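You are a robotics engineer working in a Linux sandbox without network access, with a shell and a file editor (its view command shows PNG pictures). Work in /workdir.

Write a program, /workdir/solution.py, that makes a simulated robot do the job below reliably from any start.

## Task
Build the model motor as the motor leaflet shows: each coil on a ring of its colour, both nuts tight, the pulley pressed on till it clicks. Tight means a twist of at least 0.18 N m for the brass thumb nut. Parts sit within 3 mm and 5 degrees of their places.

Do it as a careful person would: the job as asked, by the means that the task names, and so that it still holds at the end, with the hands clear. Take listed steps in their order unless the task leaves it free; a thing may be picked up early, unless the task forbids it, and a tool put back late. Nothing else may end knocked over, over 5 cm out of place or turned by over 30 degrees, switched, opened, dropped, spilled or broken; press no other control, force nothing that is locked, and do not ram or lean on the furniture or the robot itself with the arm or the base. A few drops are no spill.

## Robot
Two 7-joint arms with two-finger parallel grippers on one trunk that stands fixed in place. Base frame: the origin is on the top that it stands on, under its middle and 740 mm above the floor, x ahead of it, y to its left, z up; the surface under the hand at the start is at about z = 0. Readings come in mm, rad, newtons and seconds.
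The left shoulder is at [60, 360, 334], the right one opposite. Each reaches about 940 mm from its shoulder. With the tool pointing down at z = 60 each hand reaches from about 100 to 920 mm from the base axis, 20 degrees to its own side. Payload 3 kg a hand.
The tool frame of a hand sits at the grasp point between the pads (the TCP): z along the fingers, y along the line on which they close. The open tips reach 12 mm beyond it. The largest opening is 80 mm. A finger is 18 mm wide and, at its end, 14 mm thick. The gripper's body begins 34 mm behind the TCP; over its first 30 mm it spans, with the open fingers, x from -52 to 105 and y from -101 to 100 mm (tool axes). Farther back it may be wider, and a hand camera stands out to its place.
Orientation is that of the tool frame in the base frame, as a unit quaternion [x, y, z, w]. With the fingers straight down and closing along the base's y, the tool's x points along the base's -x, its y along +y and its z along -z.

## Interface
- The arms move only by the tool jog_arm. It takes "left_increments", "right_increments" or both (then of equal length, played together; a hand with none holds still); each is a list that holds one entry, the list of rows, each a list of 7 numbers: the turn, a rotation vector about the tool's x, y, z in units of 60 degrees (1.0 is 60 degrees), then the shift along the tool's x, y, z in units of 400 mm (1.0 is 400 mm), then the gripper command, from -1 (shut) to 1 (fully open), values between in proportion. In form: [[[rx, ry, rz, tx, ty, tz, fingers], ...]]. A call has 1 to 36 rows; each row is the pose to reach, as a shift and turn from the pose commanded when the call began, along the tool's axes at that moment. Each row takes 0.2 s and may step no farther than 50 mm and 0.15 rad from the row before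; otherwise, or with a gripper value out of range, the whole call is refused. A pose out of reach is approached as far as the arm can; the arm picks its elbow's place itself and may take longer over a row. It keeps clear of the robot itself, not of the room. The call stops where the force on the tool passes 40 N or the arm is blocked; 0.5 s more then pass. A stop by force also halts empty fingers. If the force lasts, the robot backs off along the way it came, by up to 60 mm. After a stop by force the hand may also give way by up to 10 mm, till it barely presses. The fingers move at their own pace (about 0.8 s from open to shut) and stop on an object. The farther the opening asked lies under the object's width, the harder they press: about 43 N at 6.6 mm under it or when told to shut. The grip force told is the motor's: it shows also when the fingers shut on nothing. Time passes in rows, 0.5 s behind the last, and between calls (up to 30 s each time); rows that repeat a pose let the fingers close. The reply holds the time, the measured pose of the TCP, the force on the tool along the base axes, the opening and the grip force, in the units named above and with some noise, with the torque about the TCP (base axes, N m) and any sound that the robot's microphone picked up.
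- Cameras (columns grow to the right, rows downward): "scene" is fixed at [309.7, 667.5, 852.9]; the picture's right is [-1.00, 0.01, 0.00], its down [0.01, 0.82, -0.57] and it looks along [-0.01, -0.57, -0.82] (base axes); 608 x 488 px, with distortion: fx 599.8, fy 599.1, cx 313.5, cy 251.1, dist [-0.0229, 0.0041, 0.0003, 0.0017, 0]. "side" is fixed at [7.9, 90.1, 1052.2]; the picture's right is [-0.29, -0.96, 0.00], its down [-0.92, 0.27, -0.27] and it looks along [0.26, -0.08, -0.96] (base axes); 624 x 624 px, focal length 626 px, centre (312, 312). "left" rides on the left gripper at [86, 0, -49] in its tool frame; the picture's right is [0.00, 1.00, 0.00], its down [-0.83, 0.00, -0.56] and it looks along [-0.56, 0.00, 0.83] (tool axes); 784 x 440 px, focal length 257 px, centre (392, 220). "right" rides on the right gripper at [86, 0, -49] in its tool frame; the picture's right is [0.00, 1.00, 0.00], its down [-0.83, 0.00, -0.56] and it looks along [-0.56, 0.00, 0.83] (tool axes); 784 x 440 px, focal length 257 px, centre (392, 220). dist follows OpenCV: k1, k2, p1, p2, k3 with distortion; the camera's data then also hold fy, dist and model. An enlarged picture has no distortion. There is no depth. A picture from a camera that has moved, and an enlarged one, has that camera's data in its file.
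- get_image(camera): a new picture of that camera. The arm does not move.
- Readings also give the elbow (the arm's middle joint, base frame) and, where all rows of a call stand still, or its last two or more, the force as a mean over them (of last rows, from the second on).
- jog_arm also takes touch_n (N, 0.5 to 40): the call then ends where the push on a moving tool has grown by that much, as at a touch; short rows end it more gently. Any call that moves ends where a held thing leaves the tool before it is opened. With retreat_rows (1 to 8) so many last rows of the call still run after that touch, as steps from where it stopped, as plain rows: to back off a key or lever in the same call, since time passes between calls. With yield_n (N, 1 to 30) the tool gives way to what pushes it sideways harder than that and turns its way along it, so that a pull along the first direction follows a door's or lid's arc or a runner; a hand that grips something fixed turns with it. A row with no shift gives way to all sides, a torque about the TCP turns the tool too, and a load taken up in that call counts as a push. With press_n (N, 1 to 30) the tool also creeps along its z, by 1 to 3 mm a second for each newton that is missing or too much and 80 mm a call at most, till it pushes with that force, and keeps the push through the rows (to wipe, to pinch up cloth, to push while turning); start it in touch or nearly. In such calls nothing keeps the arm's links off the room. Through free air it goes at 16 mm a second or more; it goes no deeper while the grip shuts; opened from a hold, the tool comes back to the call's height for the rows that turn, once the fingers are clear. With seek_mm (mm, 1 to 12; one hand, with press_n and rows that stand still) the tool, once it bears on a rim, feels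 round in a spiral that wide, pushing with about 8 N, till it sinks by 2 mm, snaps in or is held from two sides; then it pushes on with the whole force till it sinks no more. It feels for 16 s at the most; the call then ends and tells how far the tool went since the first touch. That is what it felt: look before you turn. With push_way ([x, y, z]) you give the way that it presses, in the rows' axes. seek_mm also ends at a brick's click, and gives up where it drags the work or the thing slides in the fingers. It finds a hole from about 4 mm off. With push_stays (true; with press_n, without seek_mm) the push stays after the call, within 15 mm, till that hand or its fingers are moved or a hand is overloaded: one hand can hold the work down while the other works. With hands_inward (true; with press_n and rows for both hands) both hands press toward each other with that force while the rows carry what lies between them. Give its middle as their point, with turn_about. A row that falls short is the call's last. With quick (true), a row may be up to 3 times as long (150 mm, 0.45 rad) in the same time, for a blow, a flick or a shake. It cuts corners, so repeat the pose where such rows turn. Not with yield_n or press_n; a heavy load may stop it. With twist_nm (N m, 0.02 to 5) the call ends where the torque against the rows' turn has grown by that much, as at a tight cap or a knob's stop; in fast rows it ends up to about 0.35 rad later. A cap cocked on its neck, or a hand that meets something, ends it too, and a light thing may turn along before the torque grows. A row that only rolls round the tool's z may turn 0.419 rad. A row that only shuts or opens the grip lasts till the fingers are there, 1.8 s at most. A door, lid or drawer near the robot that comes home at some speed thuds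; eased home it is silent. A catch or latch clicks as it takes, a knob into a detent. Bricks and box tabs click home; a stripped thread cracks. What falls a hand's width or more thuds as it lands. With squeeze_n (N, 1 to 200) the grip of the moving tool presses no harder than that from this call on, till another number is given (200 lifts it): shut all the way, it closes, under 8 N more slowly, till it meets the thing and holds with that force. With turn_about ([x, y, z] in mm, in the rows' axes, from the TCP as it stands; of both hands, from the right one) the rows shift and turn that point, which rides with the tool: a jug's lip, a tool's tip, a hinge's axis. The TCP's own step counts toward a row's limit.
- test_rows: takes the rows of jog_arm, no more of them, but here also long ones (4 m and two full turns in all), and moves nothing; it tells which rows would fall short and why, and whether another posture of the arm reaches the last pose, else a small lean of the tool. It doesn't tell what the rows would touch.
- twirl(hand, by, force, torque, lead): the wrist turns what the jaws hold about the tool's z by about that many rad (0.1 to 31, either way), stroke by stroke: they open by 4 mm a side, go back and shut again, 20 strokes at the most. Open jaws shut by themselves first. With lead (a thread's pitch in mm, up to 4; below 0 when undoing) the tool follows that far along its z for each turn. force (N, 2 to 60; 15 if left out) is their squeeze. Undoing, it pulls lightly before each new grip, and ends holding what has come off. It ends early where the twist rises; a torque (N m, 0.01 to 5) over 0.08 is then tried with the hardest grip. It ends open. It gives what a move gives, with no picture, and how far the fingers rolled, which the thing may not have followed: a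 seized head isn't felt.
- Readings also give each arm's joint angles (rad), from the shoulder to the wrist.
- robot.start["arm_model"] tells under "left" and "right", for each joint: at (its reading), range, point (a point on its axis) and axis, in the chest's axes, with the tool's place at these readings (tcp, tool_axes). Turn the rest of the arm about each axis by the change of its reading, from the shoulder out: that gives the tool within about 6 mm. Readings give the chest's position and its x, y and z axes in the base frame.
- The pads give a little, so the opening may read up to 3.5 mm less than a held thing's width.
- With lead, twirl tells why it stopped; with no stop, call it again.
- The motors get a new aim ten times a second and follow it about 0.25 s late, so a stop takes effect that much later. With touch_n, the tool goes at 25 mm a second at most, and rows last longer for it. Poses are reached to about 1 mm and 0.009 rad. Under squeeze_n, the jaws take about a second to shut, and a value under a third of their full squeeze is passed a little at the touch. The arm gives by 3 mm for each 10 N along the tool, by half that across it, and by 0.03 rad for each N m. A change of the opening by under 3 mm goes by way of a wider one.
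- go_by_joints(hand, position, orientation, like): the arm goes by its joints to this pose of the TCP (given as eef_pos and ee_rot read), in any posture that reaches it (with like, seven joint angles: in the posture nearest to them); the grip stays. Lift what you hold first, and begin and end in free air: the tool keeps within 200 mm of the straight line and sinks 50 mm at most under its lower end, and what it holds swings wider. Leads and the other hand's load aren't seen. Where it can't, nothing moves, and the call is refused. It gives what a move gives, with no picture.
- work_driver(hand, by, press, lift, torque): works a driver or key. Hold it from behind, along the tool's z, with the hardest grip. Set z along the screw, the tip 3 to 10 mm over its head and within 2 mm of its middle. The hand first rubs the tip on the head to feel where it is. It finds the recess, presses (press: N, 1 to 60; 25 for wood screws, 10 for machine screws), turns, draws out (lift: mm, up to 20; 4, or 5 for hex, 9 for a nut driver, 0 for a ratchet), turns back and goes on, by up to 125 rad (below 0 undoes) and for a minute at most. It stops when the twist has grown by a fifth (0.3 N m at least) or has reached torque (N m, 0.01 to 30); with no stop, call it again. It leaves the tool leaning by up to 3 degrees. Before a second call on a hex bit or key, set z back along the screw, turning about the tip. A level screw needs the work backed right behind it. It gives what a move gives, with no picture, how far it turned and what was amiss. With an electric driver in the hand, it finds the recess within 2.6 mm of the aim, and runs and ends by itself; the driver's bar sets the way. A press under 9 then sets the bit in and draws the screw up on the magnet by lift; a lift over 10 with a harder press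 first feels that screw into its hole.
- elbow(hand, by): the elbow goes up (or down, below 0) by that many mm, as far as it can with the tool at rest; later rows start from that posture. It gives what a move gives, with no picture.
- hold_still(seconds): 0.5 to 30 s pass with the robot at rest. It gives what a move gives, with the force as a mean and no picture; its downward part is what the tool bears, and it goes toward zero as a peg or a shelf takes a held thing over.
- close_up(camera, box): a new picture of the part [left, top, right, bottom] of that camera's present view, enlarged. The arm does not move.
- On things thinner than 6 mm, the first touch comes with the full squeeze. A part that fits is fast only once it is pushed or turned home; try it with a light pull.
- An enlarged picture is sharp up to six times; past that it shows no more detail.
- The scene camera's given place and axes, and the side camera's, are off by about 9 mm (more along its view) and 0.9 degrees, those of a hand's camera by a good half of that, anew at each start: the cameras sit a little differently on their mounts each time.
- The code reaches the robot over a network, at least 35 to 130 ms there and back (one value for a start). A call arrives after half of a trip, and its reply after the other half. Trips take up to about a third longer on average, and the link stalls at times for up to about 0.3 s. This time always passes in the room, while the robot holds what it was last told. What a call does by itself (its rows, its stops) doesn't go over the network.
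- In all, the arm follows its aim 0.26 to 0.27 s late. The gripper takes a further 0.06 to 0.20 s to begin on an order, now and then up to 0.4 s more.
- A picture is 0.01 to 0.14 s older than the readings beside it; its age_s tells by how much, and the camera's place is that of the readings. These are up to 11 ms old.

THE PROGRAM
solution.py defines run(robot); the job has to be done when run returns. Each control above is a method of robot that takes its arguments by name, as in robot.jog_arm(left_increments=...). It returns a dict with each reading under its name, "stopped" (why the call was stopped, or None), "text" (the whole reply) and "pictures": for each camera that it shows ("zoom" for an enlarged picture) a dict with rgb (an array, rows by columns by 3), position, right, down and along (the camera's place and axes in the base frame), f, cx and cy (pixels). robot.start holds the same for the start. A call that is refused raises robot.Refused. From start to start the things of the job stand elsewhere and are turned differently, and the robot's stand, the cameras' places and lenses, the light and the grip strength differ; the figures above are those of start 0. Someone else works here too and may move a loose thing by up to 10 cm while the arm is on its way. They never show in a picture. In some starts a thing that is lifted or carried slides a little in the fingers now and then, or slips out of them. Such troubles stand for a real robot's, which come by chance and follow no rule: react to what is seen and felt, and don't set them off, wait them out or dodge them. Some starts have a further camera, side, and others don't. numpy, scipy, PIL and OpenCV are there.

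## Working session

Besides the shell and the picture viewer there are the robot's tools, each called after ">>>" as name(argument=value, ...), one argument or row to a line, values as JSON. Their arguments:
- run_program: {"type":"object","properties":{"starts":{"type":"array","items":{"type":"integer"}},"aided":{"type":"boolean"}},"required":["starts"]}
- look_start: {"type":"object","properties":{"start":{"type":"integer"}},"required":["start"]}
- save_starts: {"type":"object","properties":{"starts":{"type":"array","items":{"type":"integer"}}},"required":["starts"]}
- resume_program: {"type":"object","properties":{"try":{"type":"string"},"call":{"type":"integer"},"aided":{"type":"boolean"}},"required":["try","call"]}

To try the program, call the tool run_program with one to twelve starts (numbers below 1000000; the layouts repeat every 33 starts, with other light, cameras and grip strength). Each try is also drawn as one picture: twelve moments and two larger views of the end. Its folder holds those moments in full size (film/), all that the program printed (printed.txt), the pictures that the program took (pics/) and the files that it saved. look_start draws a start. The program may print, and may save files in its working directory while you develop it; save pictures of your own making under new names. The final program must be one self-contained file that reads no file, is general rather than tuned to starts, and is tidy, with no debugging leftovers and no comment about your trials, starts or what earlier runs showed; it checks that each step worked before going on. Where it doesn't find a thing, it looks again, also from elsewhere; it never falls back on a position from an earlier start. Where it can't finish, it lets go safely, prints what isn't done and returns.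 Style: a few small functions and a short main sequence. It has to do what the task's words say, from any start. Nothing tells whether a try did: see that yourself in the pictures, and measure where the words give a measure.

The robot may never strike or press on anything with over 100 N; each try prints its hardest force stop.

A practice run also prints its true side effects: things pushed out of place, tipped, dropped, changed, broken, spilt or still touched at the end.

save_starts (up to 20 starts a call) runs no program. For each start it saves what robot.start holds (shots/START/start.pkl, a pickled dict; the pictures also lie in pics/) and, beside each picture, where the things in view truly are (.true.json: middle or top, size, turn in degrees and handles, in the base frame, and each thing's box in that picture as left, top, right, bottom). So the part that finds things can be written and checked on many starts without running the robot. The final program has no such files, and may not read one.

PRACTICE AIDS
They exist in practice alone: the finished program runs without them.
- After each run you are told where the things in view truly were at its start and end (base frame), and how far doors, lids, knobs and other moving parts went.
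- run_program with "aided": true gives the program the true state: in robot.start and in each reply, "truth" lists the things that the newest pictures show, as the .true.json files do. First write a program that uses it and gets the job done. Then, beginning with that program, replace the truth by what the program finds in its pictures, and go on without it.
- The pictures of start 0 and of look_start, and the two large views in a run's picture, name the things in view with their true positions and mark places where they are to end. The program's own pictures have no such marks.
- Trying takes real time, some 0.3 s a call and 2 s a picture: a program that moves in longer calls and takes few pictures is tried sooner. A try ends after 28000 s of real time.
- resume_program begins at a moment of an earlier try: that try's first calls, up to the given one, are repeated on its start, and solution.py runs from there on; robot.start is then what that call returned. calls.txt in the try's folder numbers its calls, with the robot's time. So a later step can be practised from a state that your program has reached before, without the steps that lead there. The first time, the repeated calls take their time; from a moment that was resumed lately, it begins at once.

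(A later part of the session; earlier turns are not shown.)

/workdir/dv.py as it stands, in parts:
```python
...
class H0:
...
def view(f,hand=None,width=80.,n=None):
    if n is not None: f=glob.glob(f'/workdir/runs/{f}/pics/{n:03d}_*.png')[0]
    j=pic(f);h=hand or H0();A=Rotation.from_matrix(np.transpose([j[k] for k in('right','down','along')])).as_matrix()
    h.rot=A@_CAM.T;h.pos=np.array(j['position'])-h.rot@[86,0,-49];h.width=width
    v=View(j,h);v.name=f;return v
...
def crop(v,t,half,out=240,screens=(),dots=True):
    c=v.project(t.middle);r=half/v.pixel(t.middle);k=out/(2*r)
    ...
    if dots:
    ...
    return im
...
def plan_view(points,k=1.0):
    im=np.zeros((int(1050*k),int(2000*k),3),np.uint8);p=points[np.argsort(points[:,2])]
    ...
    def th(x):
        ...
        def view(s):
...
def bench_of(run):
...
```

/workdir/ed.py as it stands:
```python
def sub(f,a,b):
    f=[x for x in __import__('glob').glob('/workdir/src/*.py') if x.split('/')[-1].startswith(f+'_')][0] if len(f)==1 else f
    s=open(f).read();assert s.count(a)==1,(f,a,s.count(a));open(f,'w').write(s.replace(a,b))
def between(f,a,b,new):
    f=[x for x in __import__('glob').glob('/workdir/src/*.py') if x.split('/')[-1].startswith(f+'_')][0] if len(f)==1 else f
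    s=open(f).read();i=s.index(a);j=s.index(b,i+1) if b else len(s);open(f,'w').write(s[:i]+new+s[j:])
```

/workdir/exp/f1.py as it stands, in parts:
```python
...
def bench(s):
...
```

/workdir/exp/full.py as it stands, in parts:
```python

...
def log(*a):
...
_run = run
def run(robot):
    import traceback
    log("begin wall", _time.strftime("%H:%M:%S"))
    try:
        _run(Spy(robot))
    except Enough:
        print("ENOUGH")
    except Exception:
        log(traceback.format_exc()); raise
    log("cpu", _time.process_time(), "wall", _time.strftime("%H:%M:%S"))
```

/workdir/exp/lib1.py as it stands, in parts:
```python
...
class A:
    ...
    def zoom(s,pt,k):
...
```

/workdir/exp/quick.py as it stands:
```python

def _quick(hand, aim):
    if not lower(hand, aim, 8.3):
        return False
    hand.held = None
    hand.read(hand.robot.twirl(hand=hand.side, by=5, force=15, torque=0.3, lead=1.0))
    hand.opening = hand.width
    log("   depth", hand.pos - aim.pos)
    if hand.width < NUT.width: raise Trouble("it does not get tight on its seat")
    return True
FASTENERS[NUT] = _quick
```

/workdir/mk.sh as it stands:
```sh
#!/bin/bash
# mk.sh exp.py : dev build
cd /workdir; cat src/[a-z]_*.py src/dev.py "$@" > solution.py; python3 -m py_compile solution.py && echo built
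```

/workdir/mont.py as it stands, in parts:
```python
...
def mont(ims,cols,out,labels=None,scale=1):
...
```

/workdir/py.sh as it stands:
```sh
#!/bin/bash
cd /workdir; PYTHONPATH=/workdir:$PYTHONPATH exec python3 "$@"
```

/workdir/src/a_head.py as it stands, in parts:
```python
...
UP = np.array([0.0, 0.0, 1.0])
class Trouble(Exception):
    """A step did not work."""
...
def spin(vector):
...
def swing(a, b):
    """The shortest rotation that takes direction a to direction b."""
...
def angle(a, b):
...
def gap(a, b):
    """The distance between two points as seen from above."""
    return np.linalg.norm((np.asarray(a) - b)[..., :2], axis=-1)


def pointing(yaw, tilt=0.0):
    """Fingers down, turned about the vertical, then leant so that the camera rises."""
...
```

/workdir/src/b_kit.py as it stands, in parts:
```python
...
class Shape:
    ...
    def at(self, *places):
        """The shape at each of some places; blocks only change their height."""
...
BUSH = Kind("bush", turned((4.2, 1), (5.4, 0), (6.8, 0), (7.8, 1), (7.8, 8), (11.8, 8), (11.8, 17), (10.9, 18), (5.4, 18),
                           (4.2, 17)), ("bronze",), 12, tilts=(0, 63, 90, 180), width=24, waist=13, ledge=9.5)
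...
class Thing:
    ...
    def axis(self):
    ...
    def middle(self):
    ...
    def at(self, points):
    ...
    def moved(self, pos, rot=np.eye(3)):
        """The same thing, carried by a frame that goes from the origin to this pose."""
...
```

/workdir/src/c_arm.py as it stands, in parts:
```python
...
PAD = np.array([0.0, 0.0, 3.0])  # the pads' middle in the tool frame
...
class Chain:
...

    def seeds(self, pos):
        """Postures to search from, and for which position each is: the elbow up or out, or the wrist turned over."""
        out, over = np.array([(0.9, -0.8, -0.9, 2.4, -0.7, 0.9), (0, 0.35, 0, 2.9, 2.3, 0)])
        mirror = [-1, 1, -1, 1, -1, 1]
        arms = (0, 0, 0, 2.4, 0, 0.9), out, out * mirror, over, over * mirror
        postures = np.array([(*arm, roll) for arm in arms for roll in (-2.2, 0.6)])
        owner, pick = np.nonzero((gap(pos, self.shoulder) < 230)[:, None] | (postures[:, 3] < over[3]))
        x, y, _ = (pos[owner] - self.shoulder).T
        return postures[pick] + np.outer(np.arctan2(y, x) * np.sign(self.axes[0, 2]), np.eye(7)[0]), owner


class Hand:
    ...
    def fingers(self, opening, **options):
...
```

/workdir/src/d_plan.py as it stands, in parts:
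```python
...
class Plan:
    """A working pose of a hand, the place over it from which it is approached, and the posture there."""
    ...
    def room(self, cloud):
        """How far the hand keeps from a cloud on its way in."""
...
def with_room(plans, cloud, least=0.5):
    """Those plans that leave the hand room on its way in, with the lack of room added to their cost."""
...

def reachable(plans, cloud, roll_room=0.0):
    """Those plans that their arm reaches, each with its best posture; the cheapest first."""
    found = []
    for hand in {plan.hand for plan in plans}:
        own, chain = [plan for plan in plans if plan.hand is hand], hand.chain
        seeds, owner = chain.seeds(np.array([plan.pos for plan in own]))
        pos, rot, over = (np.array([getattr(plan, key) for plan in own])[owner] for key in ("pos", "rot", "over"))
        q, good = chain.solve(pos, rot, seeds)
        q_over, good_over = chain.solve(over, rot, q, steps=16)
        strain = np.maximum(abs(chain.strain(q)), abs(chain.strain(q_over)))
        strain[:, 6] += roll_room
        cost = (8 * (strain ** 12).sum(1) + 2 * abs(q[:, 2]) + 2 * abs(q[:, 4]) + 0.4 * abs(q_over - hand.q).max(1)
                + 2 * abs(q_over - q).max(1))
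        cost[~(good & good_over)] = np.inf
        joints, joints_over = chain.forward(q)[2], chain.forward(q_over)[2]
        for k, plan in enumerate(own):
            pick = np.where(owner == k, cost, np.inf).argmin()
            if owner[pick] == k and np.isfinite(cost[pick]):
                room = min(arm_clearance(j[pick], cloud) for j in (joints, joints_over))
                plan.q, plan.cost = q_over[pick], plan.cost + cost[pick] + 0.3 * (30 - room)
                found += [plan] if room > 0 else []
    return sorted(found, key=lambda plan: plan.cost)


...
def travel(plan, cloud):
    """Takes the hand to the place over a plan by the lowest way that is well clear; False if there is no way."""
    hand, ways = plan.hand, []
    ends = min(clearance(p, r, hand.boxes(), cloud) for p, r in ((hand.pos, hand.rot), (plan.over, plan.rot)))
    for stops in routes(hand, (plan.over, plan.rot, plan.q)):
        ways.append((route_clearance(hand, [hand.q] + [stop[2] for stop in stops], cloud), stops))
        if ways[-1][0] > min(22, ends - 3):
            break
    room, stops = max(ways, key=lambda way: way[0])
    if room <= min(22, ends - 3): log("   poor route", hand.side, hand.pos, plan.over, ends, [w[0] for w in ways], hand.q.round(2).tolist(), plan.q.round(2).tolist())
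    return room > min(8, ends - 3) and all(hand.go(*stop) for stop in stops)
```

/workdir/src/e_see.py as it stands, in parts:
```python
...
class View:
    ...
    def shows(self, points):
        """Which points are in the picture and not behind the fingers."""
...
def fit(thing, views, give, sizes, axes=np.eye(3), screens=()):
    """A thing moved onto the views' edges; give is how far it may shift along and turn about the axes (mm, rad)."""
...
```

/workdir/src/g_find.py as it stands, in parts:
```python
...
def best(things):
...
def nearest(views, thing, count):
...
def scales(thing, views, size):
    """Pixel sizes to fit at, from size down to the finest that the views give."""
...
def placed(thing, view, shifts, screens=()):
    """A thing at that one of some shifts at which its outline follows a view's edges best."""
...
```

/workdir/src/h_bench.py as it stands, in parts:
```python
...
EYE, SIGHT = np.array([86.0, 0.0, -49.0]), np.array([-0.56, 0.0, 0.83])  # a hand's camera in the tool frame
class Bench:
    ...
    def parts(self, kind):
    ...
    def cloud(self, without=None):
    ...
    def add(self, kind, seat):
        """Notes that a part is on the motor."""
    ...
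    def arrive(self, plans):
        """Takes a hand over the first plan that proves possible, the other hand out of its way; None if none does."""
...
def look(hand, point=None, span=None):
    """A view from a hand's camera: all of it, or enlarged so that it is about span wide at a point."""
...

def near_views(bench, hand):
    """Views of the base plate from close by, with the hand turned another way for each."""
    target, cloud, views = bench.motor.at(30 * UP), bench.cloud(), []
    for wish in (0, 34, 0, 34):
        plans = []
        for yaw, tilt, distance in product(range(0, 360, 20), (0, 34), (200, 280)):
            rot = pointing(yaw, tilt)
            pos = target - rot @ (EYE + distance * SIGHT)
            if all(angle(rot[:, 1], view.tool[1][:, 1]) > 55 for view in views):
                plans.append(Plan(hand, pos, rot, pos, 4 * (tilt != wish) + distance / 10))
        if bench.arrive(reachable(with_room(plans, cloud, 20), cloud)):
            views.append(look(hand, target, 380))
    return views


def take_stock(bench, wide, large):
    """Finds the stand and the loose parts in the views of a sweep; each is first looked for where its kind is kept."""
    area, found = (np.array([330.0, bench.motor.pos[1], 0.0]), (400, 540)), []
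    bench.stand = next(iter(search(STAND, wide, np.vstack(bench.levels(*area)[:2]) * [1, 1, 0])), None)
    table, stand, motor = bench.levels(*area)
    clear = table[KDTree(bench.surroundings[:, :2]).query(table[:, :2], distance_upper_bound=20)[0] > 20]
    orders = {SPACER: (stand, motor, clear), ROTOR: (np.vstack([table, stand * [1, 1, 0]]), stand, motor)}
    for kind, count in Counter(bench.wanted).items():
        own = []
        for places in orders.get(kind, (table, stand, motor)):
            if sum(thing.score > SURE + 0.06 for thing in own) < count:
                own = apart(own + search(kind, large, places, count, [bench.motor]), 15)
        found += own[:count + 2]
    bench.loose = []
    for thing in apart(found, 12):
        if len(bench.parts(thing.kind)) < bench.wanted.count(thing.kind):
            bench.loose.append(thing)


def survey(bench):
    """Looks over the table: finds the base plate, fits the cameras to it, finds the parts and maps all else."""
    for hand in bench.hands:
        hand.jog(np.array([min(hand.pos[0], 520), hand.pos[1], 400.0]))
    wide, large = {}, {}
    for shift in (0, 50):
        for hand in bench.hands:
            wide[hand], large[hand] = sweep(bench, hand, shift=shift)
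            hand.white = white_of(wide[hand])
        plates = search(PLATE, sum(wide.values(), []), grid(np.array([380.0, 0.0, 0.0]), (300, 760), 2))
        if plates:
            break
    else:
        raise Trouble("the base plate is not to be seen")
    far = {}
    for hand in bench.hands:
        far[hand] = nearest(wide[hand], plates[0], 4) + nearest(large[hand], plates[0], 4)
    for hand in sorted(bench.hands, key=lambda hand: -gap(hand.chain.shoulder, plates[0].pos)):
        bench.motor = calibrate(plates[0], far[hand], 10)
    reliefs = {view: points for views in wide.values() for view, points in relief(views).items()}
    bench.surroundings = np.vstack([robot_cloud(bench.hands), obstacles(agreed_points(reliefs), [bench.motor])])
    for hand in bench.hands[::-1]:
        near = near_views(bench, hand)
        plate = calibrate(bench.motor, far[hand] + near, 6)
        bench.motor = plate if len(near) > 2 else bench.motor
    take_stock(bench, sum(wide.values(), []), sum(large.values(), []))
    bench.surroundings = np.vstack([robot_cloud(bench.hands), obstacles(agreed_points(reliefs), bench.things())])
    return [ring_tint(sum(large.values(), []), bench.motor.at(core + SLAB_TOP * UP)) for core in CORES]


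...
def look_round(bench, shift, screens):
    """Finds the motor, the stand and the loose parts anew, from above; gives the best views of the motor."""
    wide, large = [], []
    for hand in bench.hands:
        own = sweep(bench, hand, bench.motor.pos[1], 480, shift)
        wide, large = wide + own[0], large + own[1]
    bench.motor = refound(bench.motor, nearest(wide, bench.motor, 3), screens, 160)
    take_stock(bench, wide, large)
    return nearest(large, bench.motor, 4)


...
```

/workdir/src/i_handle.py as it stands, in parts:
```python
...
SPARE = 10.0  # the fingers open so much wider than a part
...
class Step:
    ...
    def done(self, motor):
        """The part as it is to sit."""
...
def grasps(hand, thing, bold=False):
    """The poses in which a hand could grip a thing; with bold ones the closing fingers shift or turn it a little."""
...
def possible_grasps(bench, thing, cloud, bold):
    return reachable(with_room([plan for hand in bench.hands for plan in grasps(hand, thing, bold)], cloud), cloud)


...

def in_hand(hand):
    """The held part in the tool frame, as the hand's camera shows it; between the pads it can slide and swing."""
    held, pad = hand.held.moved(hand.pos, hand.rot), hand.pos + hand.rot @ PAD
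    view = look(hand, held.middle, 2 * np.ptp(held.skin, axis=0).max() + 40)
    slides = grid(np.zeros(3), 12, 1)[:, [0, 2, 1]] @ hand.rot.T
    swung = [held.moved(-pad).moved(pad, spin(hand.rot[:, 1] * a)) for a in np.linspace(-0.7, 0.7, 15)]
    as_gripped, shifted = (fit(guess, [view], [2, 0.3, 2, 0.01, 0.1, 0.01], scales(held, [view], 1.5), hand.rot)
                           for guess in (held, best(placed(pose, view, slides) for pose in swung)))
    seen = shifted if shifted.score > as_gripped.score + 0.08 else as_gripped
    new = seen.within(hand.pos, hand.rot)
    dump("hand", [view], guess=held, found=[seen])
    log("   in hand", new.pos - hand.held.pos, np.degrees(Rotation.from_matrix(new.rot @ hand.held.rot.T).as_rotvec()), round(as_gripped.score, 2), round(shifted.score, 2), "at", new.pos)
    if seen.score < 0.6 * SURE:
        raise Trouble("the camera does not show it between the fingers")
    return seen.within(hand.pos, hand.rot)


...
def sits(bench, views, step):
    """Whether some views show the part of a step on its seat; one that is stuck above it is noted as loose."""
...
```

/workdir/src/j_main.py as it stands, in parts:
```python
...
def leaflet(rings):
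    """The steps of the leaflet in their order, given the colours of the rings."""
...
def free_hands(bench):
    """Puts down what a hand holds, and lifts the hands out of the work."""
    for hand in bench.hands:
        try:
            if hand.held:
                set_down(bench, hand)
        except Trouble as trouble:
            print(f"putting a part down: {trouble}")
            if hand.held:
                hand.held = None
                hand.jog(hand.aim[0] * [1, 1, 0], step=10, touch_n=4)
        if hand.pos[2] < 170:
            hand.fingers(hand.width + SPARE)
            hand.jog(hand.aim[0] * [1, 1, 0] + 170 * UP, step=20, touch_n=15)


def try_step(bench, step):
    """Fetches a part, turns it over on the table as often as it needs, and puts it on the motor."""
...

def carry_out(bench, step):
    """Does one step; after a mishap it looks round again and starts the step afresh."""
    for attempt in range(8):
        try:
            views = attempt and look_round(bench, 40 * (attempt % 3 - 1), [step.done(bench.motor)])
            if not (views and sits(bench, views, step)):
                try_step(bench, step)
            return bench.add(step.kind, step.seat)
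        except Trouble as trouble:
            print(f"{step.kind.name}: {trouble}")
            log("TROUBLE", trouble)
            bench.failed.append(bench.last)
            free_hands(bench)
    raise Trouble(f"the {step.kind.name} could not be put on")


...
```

```bash
cd /workdir && ls runs/028_start184/; sed -n '954,955p;967,968p;983,984p' runs/028_start184/calls.txt | cut -c1-600; ls exp; sed -n '/^def bench_of/,$p' dv.py
```

```text
bench.pkl
calls.txt
dumps.pkl
film
film.png
log.txt
pics
printed.txt
solution.py
954 1345.8 s go_by_joints
955 1345.9 s test_rows
967 1366.9 s go_by_joints
968 1367.0 s test_rows
983 1421.1 s go_by_joints
984 1421.3 s test_rows
a10.py
a11.py
b1.py
ba.py
ba2.py
c1.py
cal0L.npy
cal0R.npy
e1.py
e10.py
e11.py
e2.py
e3.py
e4.py
e5.py
e6.py
e7.py
e8.py
e9.py
f1.py
full.py
lib0.py
lib1.py
m1.py
n1.py
n2.py
quick.py
r1.py
s1.py
s10.py
s11.py
s2.py
s3.py
s4.py
s5.py
s6.py
s7.py
s8.py
s9.py
skip.py
t1.py
t2.py
t3.py
v1.py
v10.py
v11.py
v12.py
v13.py
v14.py
v2.py
v3.py
v4.py
v5.py
v6.py
v7.py
v8.py
v9.py
def bench_of(run):
    K={k.name:k for k in PARTS};C,m,s,lo=pickle.load(open(f'/workdir/runs/{run}/bench.pkl','rb'));b=Bench(Fake(int(run.split('start')[1])%33))
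    b.surroundings=np.vstack([b.surroundings,C[len(b.surroundings):]]);b.motor,b.stand,b.loose=Thing(PLATE,*m),Thing(STAND,*s),[Thing(K[n],p,r) for n,p,r in lo];return b
```

View /workdir/shots/19/pics/000_scene.png

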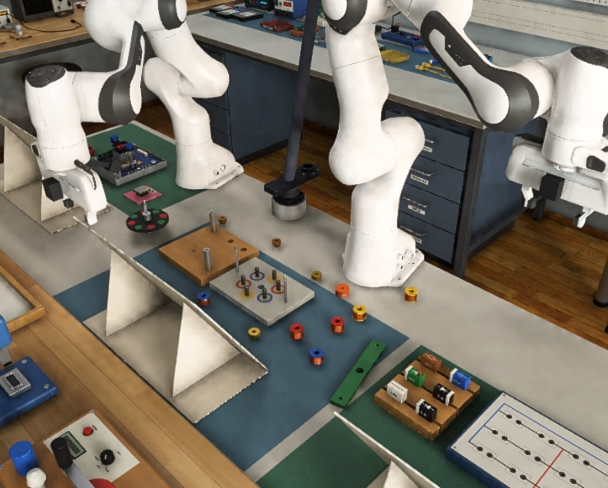

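```bash
cd /workdir && awk '/===== bush 545/,/TROUBLE/' runs/028_start170/log.txt | cut -c1-200; cat > exp/n3.py <<'EOF'
from dv import *
def upto(run,k):
    b=bench_of(run);steps=leaflet(['yellow','blue','red']*2)
    for step in steps[:k]:
        b.loose.remove(max(b.parts(step.kind),key=lambda t:(t.axis[2]>.9,min(gap(t.pos,h.chain.shoulder) for h in b.hands))));b.add(step.kind,step.seat)
    return b,steps
if __name__=='__main__':
    b,steps=upto('028_start170',11);th=b.parts(BUSH)[0];cloud=b.cloud(th)
    print(th.middle,th.axis,b.stand.pos,b.stand.rot[:,0])
    G=grasps(b.hands[1],th,True);W=with_room(G,cloud);R=reachable(W,cloud)
    print(len(G),len(W),len(R))
    for p in W[:40]: print(p.pos,p.rot[:,2],round(np.degrees(np.arctan2(p.rot[1,2],p.rot[0,2]))),p.opening,round(p.room(cloud),1),p.q)
    im=plan_view(np.vstack([cloud,th.skin]),3)[int(160*3):int(660*3),int(400*3):int(900*3)]
    cv2.imwrite('v/a.png',cv2.resize(im,None,fx=.6,fy=.6,interpolation=cv2.INTER_AREA)*2)
EOF
./py.sh exp/n3.py
```

```text
===== bush 545 wall 22:42:52
  #546 t615.7 go_by_joints l   -> [424.3, 229.9, 199.5] F[-0.2, 0.1, -0.3] T-0.04 w36.7 g0.0 dq 0.01 
  #547 t617.4 go_by_joints l   -> [480.9, 451.9, 259.7] F[-0.4, -0.2, 0.3] T0.0 w36.7 g0.1 dq 0.01 
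  #548 t619.2 go_by_joints l   -> [341.5, 634.0, 320.2] F[-0.1, 0.0, 0.4] T0.0 w36.7 g0.0 dq 0.01 
  #549 t621.6 go_by_joints l   -> [151.0, 750.3, 379.9] F[-0.3, -0.8, -0.1] T0.02 w36.7 g0.1 dq 0.01 
  #550 test r NO CLEAR 13 row 6: joint 2, 4 at its end (1 is at the shoulder)
TROUBLE no hand gets at it
[ 199.27 -355.53   11.74] [-0.12 -0.99 -0.  ] [ 306.69 -249.3    -0.  ] [ 0.14  0.99 -0.  ]
980 3 3
[ 197.26 -348.78   15.68] [-0.24 -0.1  -0.97] -157 47 1.7 [-0.49  0.33  0.87  2.87  2.45 -0.4   0.68]
[ 194.54 -342.33   15.68] [-0.24 -0.1  -0.97] -157 61 0.6 [-0.47  0.34  0.89  2.88  2.45 -0.4   0.71]
[ 197.3  -335.61   15.68] [-0.26 -0.04 -0.97] -172 69 1.3 [ 0.93  0.37 -0.96  2.86 -2.47 -0.41 -0.84]
```

```bash
cd /workdir && cat > exp/t4.py <<'EOF'
from dv import *
fs=sorted(glob.glob('runs/028_start170/pics/*zoom.png'),key=lambda f:int(os.path.basename(f).split('_')[0]))
b=bench_of('028_start170');th=[t for t in b.parts(BUSH) if t.axis[2]<.9][0]
V=[view(f) for f in fs[-12:]];V=[v for v in V if v.shows(th.middle[None])[0]]
V=nearest(V,th,2)
mont([crop(v,th,170,560,dots=False) for v in V],2,'/workdir/v/a.png',['']*2,1)
EOF
./py.sh exp/t4.py
```

```text
(no output)
```

View /workdir/v/a.png

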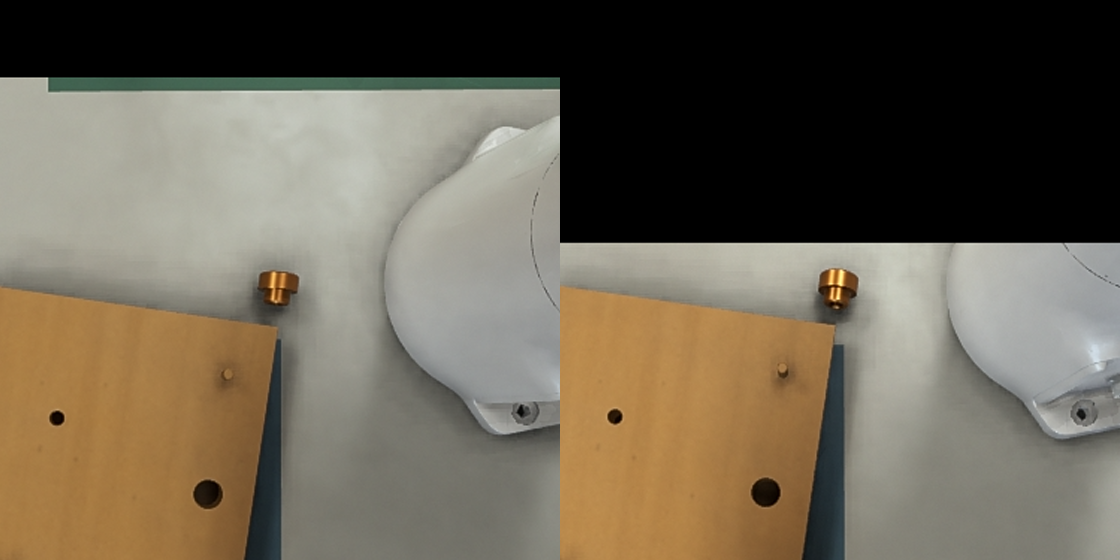

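```bash
cd /workdir && python3 - <<'EOF'
from ed import *
sub('c','''    def seeds(self, pos):
        """Postures to search from, and for which position each is: the elbow up or out, or the wrist turned over."""''','''    def seeds(self, pos, bold):
        """Postures to search from, and for which position each is: the elbow up or out, if bold the wrist over too."""''')
sub('c','''np.nonzero((gap(pos, self.shoulder) < 230)[:, None] |''','''np.nonzero((bold & (gap(pos, self.shoulder) < 230))[:, None] |''')
sub('d','''def reachable(plans, cloud, roll_room=0.0):''','''def reachable(plans, cloud, roll_room=0.0, bold=False):''')
sub('d','''chain.seeds(np.array([plan.pos for plan in own]))''','''chain.seeds(np.array([plan.pos for plan in own]), bold)''')
sub('i','''    return reachable(with_room([plan for hand in bench.hands for plan in grasps(hand, thing, bold)], cloud), cloud)''',
'''    plans = [plan for hand in bench.hands for plan in grasps(hand, thing, bold)]
    return reachable(with_room(plans, cloud), cloud, bold=bold)''')
between('i','def in_hand(hand):','    new = seen.within','''def in_hand(hand):
    """The held part in the tool frame, as the hand's camera shows it; between the pads it can slide down and swing."""
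    held, pad, across = hand.held.moved(hand.pos, hand.rot), hand.pos + hand.rot @ PAD, hand.rot[:, 1]
    view, found = look(hand, held.middle, 2 * np.ptp(held.skin, axis=0).max() + 50), []
    axes = np.c_[np.cross(across, UP), across, UP]
    for swings, rises in (([0], [0]), ([0], range(-25, 7)), (np.linspace(-0.7, 0.7, 14), range(-24, 7, 2))):
        shifts = np.array(list(product((-1.5, 0, 1.5), (-1, 0, 1), rises))) @ axes.T
        guess = best(placed(held.moved(-pad).moved(pad, spin(a * across)), view, shifts) for a in swings)
        found.append(fit(guess, [view], [0.5, 0.5, 1, 0.01, 0.03, 0.01], scales(held, [view], 1.0), axes))
    seen = max(found, key=lambda thing: thing.score - 0.08 * found.index(thing))
''')
sub('i','''round(as_gripped.score, 2), round(shifted.score, 2), "at", new.pos)''','''[round(float(f.score), 2) for f in found], "at", new.pos)''')
between('h','def near_views(bench, hand):','def take_stock','''def near_views(bench, hands, target, wishes):
    """Views of a point from close by, one for each tilt wished for, with the hand turned another way for each."""
    cloud, views = bench.cloud(), []
    for wish in wishes:
        plans = []
        for hand, yaw, tilt, distance in product(hands, range(0, 360, 20), set(wishes), (200, 280)):
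            rot = pointing(yaw, tilt)
            pos = target - rot @ (EYE + distance * SIGHT)
            if all(angle(rot[:, 1], view.tool[1][:, 1]) > 55 for view in views):
                plans.append(Plan(hand, pos, rot, pos, 4 * (tilt != wish) + distance / 10))
        if plan := bench.arrive(reachable(with_room(plans, cloud, 20), cloud)):
            views.append(look(plan.hand, target, 380))
    return views


''')
sub('h','near = near_views(bench, hand)','near = near_views(bench, [hand], bench.motor.at(30 * UP), (0, 34, 0, 34))')
sub('h','''from above; gives the best views of the motor."""''','''from above."""''')
sub('h','''    return nearest(large, bench.motor, 4)
''','')
between('j','def carry_out','def run(','''def there_already(bench, step):
    """Looks round afresh; True if a part for the step is missing from the table and turns out to sit on its seat."""
    goal = step.done(bench.motor)
    if sum(gap(thing.middle, goal.middle) > 15 for thing in bench.parts(step.kind)) >= bench.wanted.count(step.kind):
        return False
    views = near_views(bench, bench.hands, goal.middle, (0, 0))
    return bool(views) and sits(bench, views, step)


def carry_out(bench, step):
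    """Does one step; after a mishap it looks round again and starts the step afresh."""
    for attempt in range(8):
        try:
            if attempt:
                look_round(bench, 40 * (attempt % 3 - 1), [step.done(bench.motor)])
            if not (attempt and there_already(bench, step)):
                try_step(bench, step)
            return bench.add(step.kind, step.seat)
        except Trouble as trouble:
            print(f"{step.kind.name}: {trouble}")
            log("TROUBLE", trouble)
            bench.failed.append(bench.last)
            free_hands(bench)
    raise Trouble(f"the {step.kind.name} could not be put on")


''')
sub('j','''Looks round afresh; True if a part for the step is missing from the table and turns out to sit on its seat.''','''True if a part for a step is missing from the table and turns out to sit on its seat.''')
sub('j','''        if hand.pos[2] < 170:
            hand.fingers(hand.width + SPARE)
''','''        if hand.pos[2] < 170 or not hand.opening:
            hand.fingers(hand.width + SPARE)
        if hand.pos[2] < 170:
''')
sub('d','''ends, [w[0] for w in ways], hand.q''','''round(ends), [round(w[0]) for w in ways], hand.q''')
EOF
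./mk.sh exp/full.py exp/quick.py
```

```text
built
```

```bash
cd /workdir && ./mk.sh exp/full.py
```

```text
built
```

>>> run_program(
  starts=[200,202,208,209,210,211],
)

```text
start 200: the program ran to its end; ended at 1238 s after 844 calls; force stops 0; side effects: none; picture: runs/029_start200/film.png
truly, at the start (base frame, mm): red coil middle [376.0, 216.0, 12.0], turned 5.0 degrees; yellow coil middle [454.0, -118.0, 12.0], turned -53.0 degrees; blue coil middle [110.0, -27.0, 12.0], turned 0.0 degrees; red coil middle [48.0, 113.0, 12.0], turned -40.0 degrees; yellow coil middle [260.0, 116.0, 12.0], turned 131.0 degrees; blue coil middle [136.0, 51.0, 12.0], turned 82.0 degrees; spacer tube middle [300.0, -415.0, 50.0], turned -80.0 degrees; spacer tube middle [393.0, -260.0, 50.0], turned -80.0 degrees; bronze bush middle [231.0, -276.0, 9.0], turned -4.0 degrees; magnet rotor middle [388.0, -359.0, 56.0], turned -80.0 degrees; bearing bridge middle [452.0, 93.0, 5.0], turned -101.0 degrees; bronze bush middle [174.0, -250.0, 9.0], turned 32.0 degrees; brass thumb nut middle [295.0, 213.0, 8.0], turned -24.0 degrees; brass thumb nut middle [162.0, 302.0, 8.0], turned 172.0 degrees; belt pulley middle [276.0, 285.0, 8.0], turned 82.0 degrees; motor leaflet middle [609.0, -120.0, 133.0], turned -90.0 degrees
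truly, at the end (base frame, mm): red coil middle [293.0, -31.0, 32.0], turned 95.0 degrees; yellow coil middle [359.0, -69.0, 32.0], turned -27.0 degrees; blue coil middle [293.0, -107.0, 32.0], turned -30.0 degrees; red coil middle [337.0, -107.0, 32.0], turned -12.0 degrees; yellow coil middle [271.0, -69.0, 32.0], turned 88.0 degrees; blue coil middle [337.0, -31.0, 32.0], turned -7.0 degrees; spacer tube middle [315.0, -155.0, 50.0], turned -171.0 degrees; spacer tube middle [315.0, 17.0, 50.0], turned -111.0 degrees; bronze bush middle [315.0, -69.0, 91.0], turned 105.0 degrees; magnet rotor middle [315.0, -69.0, 66.0], turned -105.0 degrees; bearing bridge middle [314.0, -70.0, 85.0], turned -90.0 degrees; bronze bush middle [315.0, -69.0, 21.0], turned -57.0 degrees; brass thumb nut middle [315.0, 17.0, 97.0], turned -81.0 degrees; brass thumb nut middle [162.0, 302.0, 8.0], turned 172.0 degrees; belt pulley middle [276.0, 285.0, 8.0], turned 82.0 degrees; plug-in resistor middle [260.0, 381.0, 30.0], turned 90.0 degrees
bush: it slipped out of the fingers
yellow coil: it is no longer where it was
rotor: it slipped out of the fingers
nut: no hand gets at it
nut: no hand gets at it
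nut: no hand gets at it
ENOUGH

start 202: the program ran to its end; ended at 1122 s after 591 calls; force stops 0; side effects: none; picture: runs/029_start202/film.png
truly, at the start (base frame, mm): red coil middle [448.0, 169.0, 12.0], turned -51.0 degrees; yellow coil middle [439.0, 282.0, 12.0], turned 31.0 degrees; blue coil middle [140.0, 120.0, 12.0], turned 138.0 degrees; red coil middle [441.0, 518.0, 12.0], turned 124.0 degrees; yellow coil middle [497.0, 442.0, 12.0], turned -92.0 degrees; blue coil middle [147.0, 223.0, 12.0], turned 138.0 degrees; spacer tube middle [255.0, -158.0, 50.0], turned -94.0 degrees; spacer tube middle [381.0, -30.0, 50.0], turned -94.0 degrees; bronze bush middle [190.0, 29.0, 9.0], turned -122.0 degrees; magnet rotor middle [372.0, -217.0, 52.0], turned 18.0 degrees; bearing bridge middle [446.0, 369.0, 5.0], turned 172.0 degrees; bronze bush middle [246.0, -237.0, 9.0], turned -85.0 degrees; brass thumb nut middle [276.0, 398.0, 8.0], turned 45.0 degrees; brass thumb nut middle [218.0, 461.0, 8.0], turned -6.0 degrees; belt pulley middle [236.0, 287.0, 8.0], turned -154.0 degrees; motor leaflet middle [598.0, 105.0, 133.0], turned -88.0 degrees
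truly, at the end (base frame, mm): red coil middle [293.0, 165.0, 32.0], turned 54.0 degrees; yellow coil middle [271.0, 128.0, 32.0], turned 60.0 degrees; blue coil middle [336.0, 165.0, 32.0], turned 78.0 degrees; red coil middle [336.0, 90.0, 32.0], turned 63.0 degrees; yellow coil middle [358.0, 128.0, 32.0], turned 89.0 degrees; blue coil middle [292.0, 90.0, 32.0], turned 168.0 degrees; spacer tube middle [314.0, 42.0, 50.0], turned -16.0 degrees; spacer tube middle [315.0, 213.0, 50.0], turned -35.0 degrees; bronze bush middle [314.0, 127.0, 21.0], turned -136.0 degrees; magnet rotor middle [314.0, 128.0, 66.0], turned 47.0 degrees; bearing bridge middle [314.0, 127.0, 85.0], turned 90.0 degrees; bronze bush middle [315.0, 128.0, 91.0], turned -174.0 degrees; brass thumb nut middle [315.0, 214.0, 97.0], turned 80.0 degrees; brass thumb nut middle [314.0, 42.0, 97.0], turned -138.0 degrees; belt pulley middle [314.0, 128.0, 114.0], turned -124.0 degrees; blue knurled nut middle [175.0, -746.0, 91.0], turned -90.0 degrees
The motor is built.

start 208: the program ran to its end; ended at 1800 s after 950 calls; force stops 1, the hardest at 40 N; side effects: none; picture: runs/029_start208/film.png
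truly, at the start (base frame, mm): red coil middle [132.0, 172.0, 12.0], turned 40.0 degrees; yellow coil middle [172.0, 376.0, 12.0], turned 97.0 degrees; blue coil middle [441.0, -64.0, 12.0], turned 15.0 degrees; red coil middle [312.0, 243.0, 12.0], turned -101.0 degrees; yellow coil middle [133.0, 267.0, 12.0], turned -112.0 degrees; blue coil middle [190.0, 92.0, 12.0], turned -98.0 degrees; spacer tube middle [219.0, -253.0, 50.0], turned -88.0 degrees; spacer tube middle [331.0, -112.0, 50.0], turned -88.0 degrees; bronze bush middle [145.0, -74.0, 9.0], turned 171.0 degrees; magnet rotor middle [313.0, -209.0, 56.0], turned -88.0 degrees; bearing bridge middle [442.0, 274.0, 5.0], turned -90.0 degrees; bronze bush middle [448.0, -200.0, 9.0], turned 93.0 degrees; brass thumb nut middle [306.0, 349.0, 8.0], turned 28.0 degrees; brass thumb nut middle [389.0, 315.0, 8.0], turned -119.0 degrees; belt pulley middle [224.0, 432.0, 8.0], turned -44.0 degrees; plug-in link middle [370.0, 531.0, 30.0], turned 90.0 degrees
truly, at the end (base frame, mm): red coil middle [294.0, 118.0, 32.0], turned 53.0 degrees; yellow coil middle [270.0, 81.0, 32.0], turned 63.0 degrees; blue coil middle [337.0, 117.0, 32.0], turned -17.0 degrees; red coil middle [334.0, 41.0, 32.0], turned -117.0 degrees; yellow coil middle [357.0, 78.0, 32.0], turned -92.0 degrees; blue coil middle [290.0, 43.0, 32.0], turned -123.0 degrees; spacer tube middle [309.0, -6.0, 50.0], turned -40.0 degrees; spacer tube middle [317.0, 165.0, 50.0], turned -88.0 degrees; bronze bush middle [313.0, 80.0, 91.0], turned -162.0 degrees; magnet rotor middle [313.0, 80.0, 66.0], turned -89.0 degrees; bearing bridge middle [313.0, 80.0, 85.0], turned 87.0 degrees; bronze bush middle [313.0, 80.0, 21.0], turned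 104.0 degrees; brass thumb nut middle [310.0, -6.0, 97.0], turned 67.0 degrees; brass thumb nut middle [317.0, 166.0, 97.0], turned -145.0 degrees; belt pulley middle [224.0, 432.0, 8.0], turned -44.0 degrees; motor base middle [314.0, 80.0, 50.0], turned -93.0 degrees
truly, parts that move: press lever turns from 0 (shut) to 90 (open) degrees: -0 at the start, -0 to -0 on the way, -0 at the end
yellow coil: the arm met something on its way
yellow coil: the hand did not get all the way
yellow coil: the hand did not get all the way
yellow coil: the hand did not get all the way
blue coil: it slipped out of the fingers
nut: it does not get tight on its seat
ENOUGH

start 209: the program ran to its end; ended at 1654 s after 882 calls; force stops 0; side effects: none; picture: runs/029_start209/film.png
truly, at the start (base frame, mm): red coil middle [178.0, 230.0, 12.0], turned -140.0 degrees; yellow coil middle [53.0, -69.0, 12.0], turned 15.0 degrees; blue coil middle [137.0, 40.0, 12.0], turned -169.0 degrees; red coil middle [19.0, 237.0, 12.0], turned 1.0 degrees; yellow coil middle [205.0, 169.0, 12.0], turned 47.0 degrees; blue coil middle [153.0, -74.0, 12.0], turned -110.0 degrees; spacer tube middle [240.0, -309.0, 50.0], turned -86.0 degrees; spacer tube middle [349.0, -166.0, 50.0], turned -86.0 degrees; bronze bush middle [197.0, -400.0, 9.0], turned -71.0 degrees; magnet rotor middle [398.0, -372.0, 52.0], turned -174.0 degrees; bearing bridge middle [345.0, 254.0, 5.0], turned -95.0 degrees; bronze bush middle [403.0, -98.0, 9.0], turned 155.0 degrees; brass thumb nut middle [445.0, 235.0, 8.0], turned -3.0 degrees; brass thumb nut middle [396.0, 73.0, 8.0], turned -5.0 degrees; belt pulley middle [4.0, 126.0, 8.0], turned 169.0 degrees; press lever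 middle [834.0, -97.0, 337.0], turned to -0.0 degrees (shut 0.0, open 90.0)
truly, at the end (base frame, mm): red coil middle [241.0, 17.0, 32.0], turned -21.0 degrees; yellow coil middle [218.0, -21.0, 32.0], turned 105.0 degrees; blue coil middle [240.0, -59.0, 32.0], turned 26.0 degrees; red coil middle [284.0, -59.0, 32.0], turned 105.0 degrees; yellow coil middle [306.0, -22.0, 32.0], turned -72.0 degrees; blue coil middle [284.0, 16.0, 32.0], turned -141.0 degrees; spacer tube middle [261.0, -107.0, 50.0], turned -132.0 degrees; spacer tube middle [262.0, 65.0, 50.0], turned -26.0 degrees; bronze bush middle [262.0, -21.0, 91.0], turned -176.0 degrees; magnet rotor middle [262.0, -21.0, 66.0], turned -160.0 degrees; bearing bridge middle [263.0, -21.0, 85.0], turned -90.0 degrees; bronze bush middle [262.0, -21.0, 21.0], turned 108.0 degrees; brass thumb nut middle [263.0, 65.0, 97.0], turned -116.0 degrees; brass thumb nut middle [261.0, -107.0, 97.0], turned 53.0 degrees; belt pulley middle [4.0, 126.0, 8.0], turned 169.0 degrees; motor base middle [262.0, -21.0, 50.0], turned -90.0 degrees
truly, parts that move: press lever turns from 0 (shut) to 90 (open) degrees: -0 at the start, -0 to -0 on the way, -0 at the end
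red coil: it is not on its seat
bush: it is not on its seat
bush: no hand gets at it
nut: it does not get tight on its seat
nut: the hand did not get all the way
nut: it is no longer where it was
ENOUGH

start 210: the program ran to its end; ended at 1209 s after 726 calls; force stops 0; side effects: none; picture: runs/029_start210/film.png
truly, at the start (base frame, mm): red coil middle [425.0, -179.0, 12.0], turned 122.0 degrees; yellow coil middle [428.0, -105.0, 12.0], turned 18.0 degrees; blue coil middle [193.0, 20.0, 12.0], turned 43.0 degrees; red coil middle [332.0, 194.0, 12.0], turned 47.0 degrees; yellow coil middle [311.0, 286.0, 12.0], turned -42.0 degrees; blue coil middle [224.0, 119.0, 12.0], turned -151.0 degrees; spacer tube middle [273.0, -417.0, 50.0], turned -93.0 degrees; spacer tube middle [398.0, -287.0, 50.0], turned -93.0 degrees; bronze bush middle [201.0, -203.0, 9.0], turned 91.0 degrees; magnet rotor middle [371.0, -382.0, 56.0], turned -93.0 degrees; bearing bridge middle [435.0, 155.0, 5.0], turned -90.0 degrees; bronze bush middle [215.0, -400.0, 9.0], turned -34.0 degrees; brass thumb nut middle [344.0, 133.0, 8.0], turned -110.0 degrees; brass thumb nut middle [97.0, 196.0, 8.0], turned -152.0 degrees; belt pulley middle [270.0, 191.0, 8.0], turned 86.0 degrees; motor leaflet middle [569.0, -58.0, 133.0], turned -91.0 degrees
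truly, at the end (base frame, mm): red coil middle [291.0, -31.0, 32.0], turned 47.0 degrees; yellow coil middle [269.0, -70.0, 32.0], turned 61.0 degrees; blue coil middle [291.0, -107.0, 32.0], turned -136.0 degrees; red coil middle [336.0, -106.0, 32.0], turned 18.0 degrees; yellow coil middle [357.0, -68.0, 32.0], turned -88.0 degrees; blue coil middle [334.0, -30.0, 32.0], turned 120.0 degrees; spacer tube middle [314.0, -154.0, 50.0], turned -165.0 degrees; spacer tube middle [312.0, 18.0, 50.0], turned -14.0 degrees; bronze bush middle [313.0, -68.0, 21.0], turned 136.0 degrees; magnet rotor middle [314.0, -68.0, 66.0], turned -33.0 degrees; bearing bridge middle [314.0, -68.0, 85.0], turned -89.0 degrees; bronze bush middle [314.0, -68.0, 91.0], turned -168.0 degrees; brass thumb nut middle [312.0, 17.0, 97.0], turned -141.0 degrees; brass thumb nut middle [314.0, -155.0, 97.0], turned 34.0 degrees; belt pulley middle [314.0, -68.0, 114.0], turned 72.0 degrees; blue knurled nut middle [175.0, -854.0, 91.0], turned -90.0 degrees
bush: there is nowhere to put it down
putting a part down: there is nowhere to put it down
The motor is built.

start 211: the program ran to its end; ended at 1066 s after 625 calls; force stops 0; side effects: none; picture: runs/029_start211/film.png
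truly, at the start (base frame, mm): red coil middle [91.0, 195.0, 12.0], turned 63.0 degrees; yellow coil middle [164.0, -54.0, 12.0], turned -6.0 degrees; blue coil middle [344.0, 114.0, 12.0], turned -160.0 degrees; red coil middle [429.0, 301.0, 12.0], turned 5.0 degrees; yellow coil middle [332.0, 215.0, 12.0], turned 45.0 degrees; blue coil middle [295.0, 281.0, 12.0], turned 148.0 degrees; spacer tube middle [284.0, -362.0, 50.0], turned -94.0 degrees; spacer tube middle [411.0, -234.0, 50.0], turned -94.0 degrees; bronze bush middle [203.0, -294.0, 9.0], turned 19.0 degrees; magnet rotor middle [360.0, -450.0, 52.0], turned 69.0 degrees; bearing bridge middle [450.0, 128.0, 5.0], turned -94.0 degrees; bronze bush middle [424.0, -39.0, 9.0], turned 51.0 degrees; brass thumb nut middle [357.0, 279.0, 8.0], turned -111.0 degrees; brass thumb nut middle [175.0, 190.0, 8.0], turned 17.0 degrees; belt pulley middle [242.0, 126.0, 8.0], turned -87.0 degrees; press lever middle [884.0, -147.0, 337.0], turned to -0.0 degrees (shut 0.0, open 90.0)
truly, at the end (base frame, mm): red coil middle [334.0, -108.0, 32.0], turned 152.0 degrees; yellow coil middle [269.0, -68.0, 32.0], turned 68.0 degrees; blue coil middle [335.0, -31.0, 32.0], turned 93.0 degrees; red coil middle [292.0, -31.0, 32.0], turned -56.0 degrees; yellow coil middle [357.0, -70.0, 32.0], turned -91.0 degrees; blue coil middle [290.0, -108.0, 32.0], turned -121.0 degrees; spacer tube middle [312.0, -155.0, 50.0], turned -157.0 degrees; spacer tube middle [314.0, 16.0, 50.0], turned -34.0 degrees; bronze bush middle [313.0, -69.0, 91.0], turned 93.0 degrees; magnet rotor middle [313.0, -69.0, 66.0], turned 128.0 degrees; bearing bridge middle [313.0, -69.0, 85.0], turned -91.0 degrees; bronze bush middle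 [313.0, -69.0, 21.0], turned 17.0 degrees; brass thumb nut middle [314.0, 17.0, 97.0], turned 178.0 degrees; brass thumb nut middle [311.0, -155.0, 97.0], turned -164.0 degrees; belt pulley middle [313.0, -69.0, 114.0], turned -133.0 degrees; blue knurled nut middle [175.0, -854.0, 91.0], turned -90.0 degrees
truly, parts that move: press lever turns from 0 (shut) to 90 (open) degrees: -0 at the start, -0 to -0 on the way, -0 at the end
blue coil: it slipped out of the fingers
The motor is built.
```

```bash
cd /workdir; cat > tr.sh <<'EOF'
#!/bin/bash
# tr.sh RUN [before] : lines before each trouble
grep -v "get_image\|close_up" /workdir/runs/$1/log.txt | grep -B${2:-6} "TROUBLE" | sed "s/the commanded pose is now the measured one//" | cut -c1-${3:-250}
EOF
chmod +x tr.sh; ./tr.sh 029_start208 7
```

```text
   close look yellow coil [ 0.5 -0.  -0. ] 0 0.88
  #250 t312.9 go_by_joints r   -> [134.9, 265.7, 52.4] F[0.1, -0.7, -0.5] T-0.05 w36.2 g0.1 dq 0.04 
  #251 t314.6 jog_arm r [-21.2   0.   13.2] {'touch_n': 8} -> [133.5, 266.0, 27.6] F[-0.2, 0.3, -0.7] T0.0 w36.2 g0.0  
  #252 t315.6 jog_arm r [0. 0. 0.]  -> [133.5, 265.9, 27.5] F[-0.5, -0.1, 1.0] T0.0 w29.3 g23.2  
  #253 t316.9 jog_arm r [12.7  0.  -7.9] {'touch_n': 8} -> [134.8, 265.1, 41.8] F[-0.7, 0.3, 0.0] T0.0 w29.3 g23.3  
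  #254 t317.9 jog_arm r [ 29.7   0.  -18.5]  -> [134.3, 265.5, 76.3] F[0.0, 0.0, -0.7] T-0.01 w29.3 g22.3  
  #256 t319.7 go_by_joints r   -> [329.6, 278.1, 79.7] F[-0.2, 0.4, -0.6] T0.02 w29.3 g23.2 dq 0.06 ['stopped (right hand): the force on the tool passed its limit at 40 N (the readings are from after the stop); ']
TROUBLE the arm met something on its way
--
  #360 t458.6 go_by_joints l   -> [162.4, 563.1, 228.5] F[0.4, 0.3, -0.4] T0.03 w36.4 g0.2 dq 0.01 
  #361 t460.5 go_by_joints l   -> [173.8, 376.9, 76.9] F[0.9, -0.4, 0.2] T-0.01 w36.4 g0.0 dq 0.00 
   plan left bold tilt 58 cost 36 open 36 [171.7 376.6  12. ]
  #363 t461.6 jog_arm l [-8.5  0.   5.3] {'touch_n': 8} -> [174.0, 377.1, 69.9] F[-0.2, 0.0, 0.2] T0.02 w36.4 g0.0  ["left hand out of reach, approached as far as the arm can: row 1 (row 1: the arm would meet the robot's body; short by 4.0 mm and 0.0
   close look yellow coil [-0.9  0.1 -0. ] 0 0.89
  #364 go_by_joints left REFUSED it found no way there; nothing moved [173. 377.  52.] [-0.19, 0.17, 0.02, 2.9, 0.01, 1.08, 0.01]
  #365 t463.3 jog_arm l [-33.5   0.2  21.9] {'touch_n': 8} -> [173.6, 377.6, 57.1] F[0.1, -0.5, -0.5] T-0.02 w36.4 g0.1  ["left hand out of reach, approached as far as the arm can: row 2 (row 2: the arm would meet the robot's body; short by 3.0 mm an
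TROUBLE the hand did not get all the way
--
  #432 t545.5 go_by_joints r   -> [392.8, -568.0, 304.1] F[-0.5, -0.4, -0.6] T-0.01 w63.5 g0.1 dq 0.03 
  #433 t547.6 go_by_joints r   -> [475.1, -268.6, 228.2] F[-0.1, -0.6, 0.1] T0.01 w63.5 g0.0 dq 0.09 
  #434 t549.4 go_by_joints r   -> [323.9, 47.0, 152.9] F[0.2, -0.3, -0.1] T-0.02 w63.5 g0.1 dq 0.02 
  #435 t550.9 go_by_joints r   -> [249.2, 205.4, 114.6] F[0.7, 0.6, -0.9] T-0.04 w63.5 g0.0 dq 0.03 
  #436 t553.4 go_by_joints r   -> [173.9, 362.9, 77.1] F[0.3, 0.0, 0.6] T0.03 w63.5 g0.0 dq 0.02 
   plan right bold tilt 58 cost 53 open 64 [171.6 376.6  12. ]
  #438 t554.3 jog_arm r [-8.5  0.   5.3] {'touch_n': 8} -> [174.2, 362.8, 77.0] F[-0.4, 0.1, 0.7] T-0.04 w63.5 g0.1  ["right hand out of reach, approached as far as the arm can: row 1 (row 1: the arm would meet the robot's body; short by 10.0 mm and 
TROUBLE the hand did not get all the way
--
   plan left bold tilt 58 cost 56 open 76 [171.7 376.5  12. ]
  #516 t650.1 jog_arm l [-8.5  0.   5.3] {'touch_n': 8} -> [177.8, 357.5, 67.0] F[-0.2, 0.3, -0.7] T0.01 w75.9 g0.0  
   close look yellow coil [-1.1  0.2 -0. ] 0 0.9
  #518 t651.4 go_by_joints l   -> [176.3, 357.3, 52.1] F[0.5, -0.4, 0.2] T-0.01 w75.9 g0.0 dq 0.07 
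  #519 t653.0 jog_arm l [-21.2   0.   13.2] {'touch_n': 8} -> [177.0, 357.3, 26.6] F[0.7, -0.6, 0.2] T0.02 w75.9 g0.0  
  #520 t654.4 jog_arm l [0. 0. 0.]  -> [177.0, 357.3, 26.6] F[-0.4, 0.2, 0.7] T0.04 w29.4 g22.9  
  #521 t655.3 jog_arm l [12.7  0.  -7.9] {'touch_n': 8} -> [175.9, 358.1, 29.6] F[0.2, 0.7, -0.6] T0.02 w29.4 g23.0  ["left hand out of reach, approached as far as the arm can: row 1 (row 1: the arm would meet the robot's body; short by 5.0 mm and 0.
TROUBLE the hand did not get all the way
--
  #668 t828.3 jog_arm r [ 0.  0. 50.] {'touch_n': 8} -> [191.2, 93.5, 64.4] F[0.4, -0.5, 0.4] T0.02 w40.3 g0.1  
   close look blue coil [ 0.5 -0.6 -0. ] 0 0.88
  #670 t830.3 go_by_joints r   -> [190.4, 91.8, 48.8] F[0.8, 0.1, -0.8] T-0.02 w40.3 g0.1 dq 0.04 
  #671 t832.0 jog_arm r [ 0.  0. 25.] {'touch_n': 8} -> [190.8, 91.9, 24.4] F[1.2, 0.4, 0.1] T-0.02 w40.3 g0.0  
  #672 t833.0 jog_arm r [0. 0. 0.]  -> [190.8, 91.8, 24.4] F[-0.4, -0.2, -0.1] T0.03 w29.4 g22.7  
  #673 t834.2 jog_arm r [  0.   0. -15.] {'touch_n': 8} -> [189.5, 92.6, 39.4] F[0.0, 0.4, 0.0] T0.01 w29.4 g23.3  
  #674 t835.7 jog_arm r [  0.   0. -75.]  -> [191.1, 92.3, 113.5] F[0.0, 0.5, -0.7] T-0.02 w14.0 g0.0  
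TROUBLE it slipped out of the fingers
--
   depth [-3.3 -1.1  2.3]
  #944 t1672.8 twirl l  {'by': 31, 'force': 15, 'torque': 0.3, 'lead': 1.0} -> [310.4, -4.6, 112.4] F[-0.2, 0.4, -0.7] T-0.02 w39.3 g0.1  ['fingers rolled: 15.359', 'strokes: 7', 'stopped: it turns too hard, or the strokes slip, at about 0.26 N m']
   depth [-4.7 -0.4  5.6]
  #945 t1737.6 twirl l  {'by': 31, 'force': 15, 'torque': 0.3, 'lead': 1.0} -> [310.0, -4.9, 114.1] F[0.2, -0.2, 0.3] T0.0 w40.5 g0.1  ['fingers rolled: 16.755', 'strokes: 6']
   depth [-5.1 -0.7  7.3]
  #946 t1800.0 twirl l  {'by': 31, 'force': 15, 'torque': 0.3, 'lead': 1.0} -> [309.6, -5.9, 114.3] F[-0.4, -0.5, -0.1] T0.0 w38.9 g0.0  ['fingers rolled: 15.708', 'strokes: 6']
   depth [-5.5 -1.7  7.5]
TROUBLE it does not get tight on its seat
```

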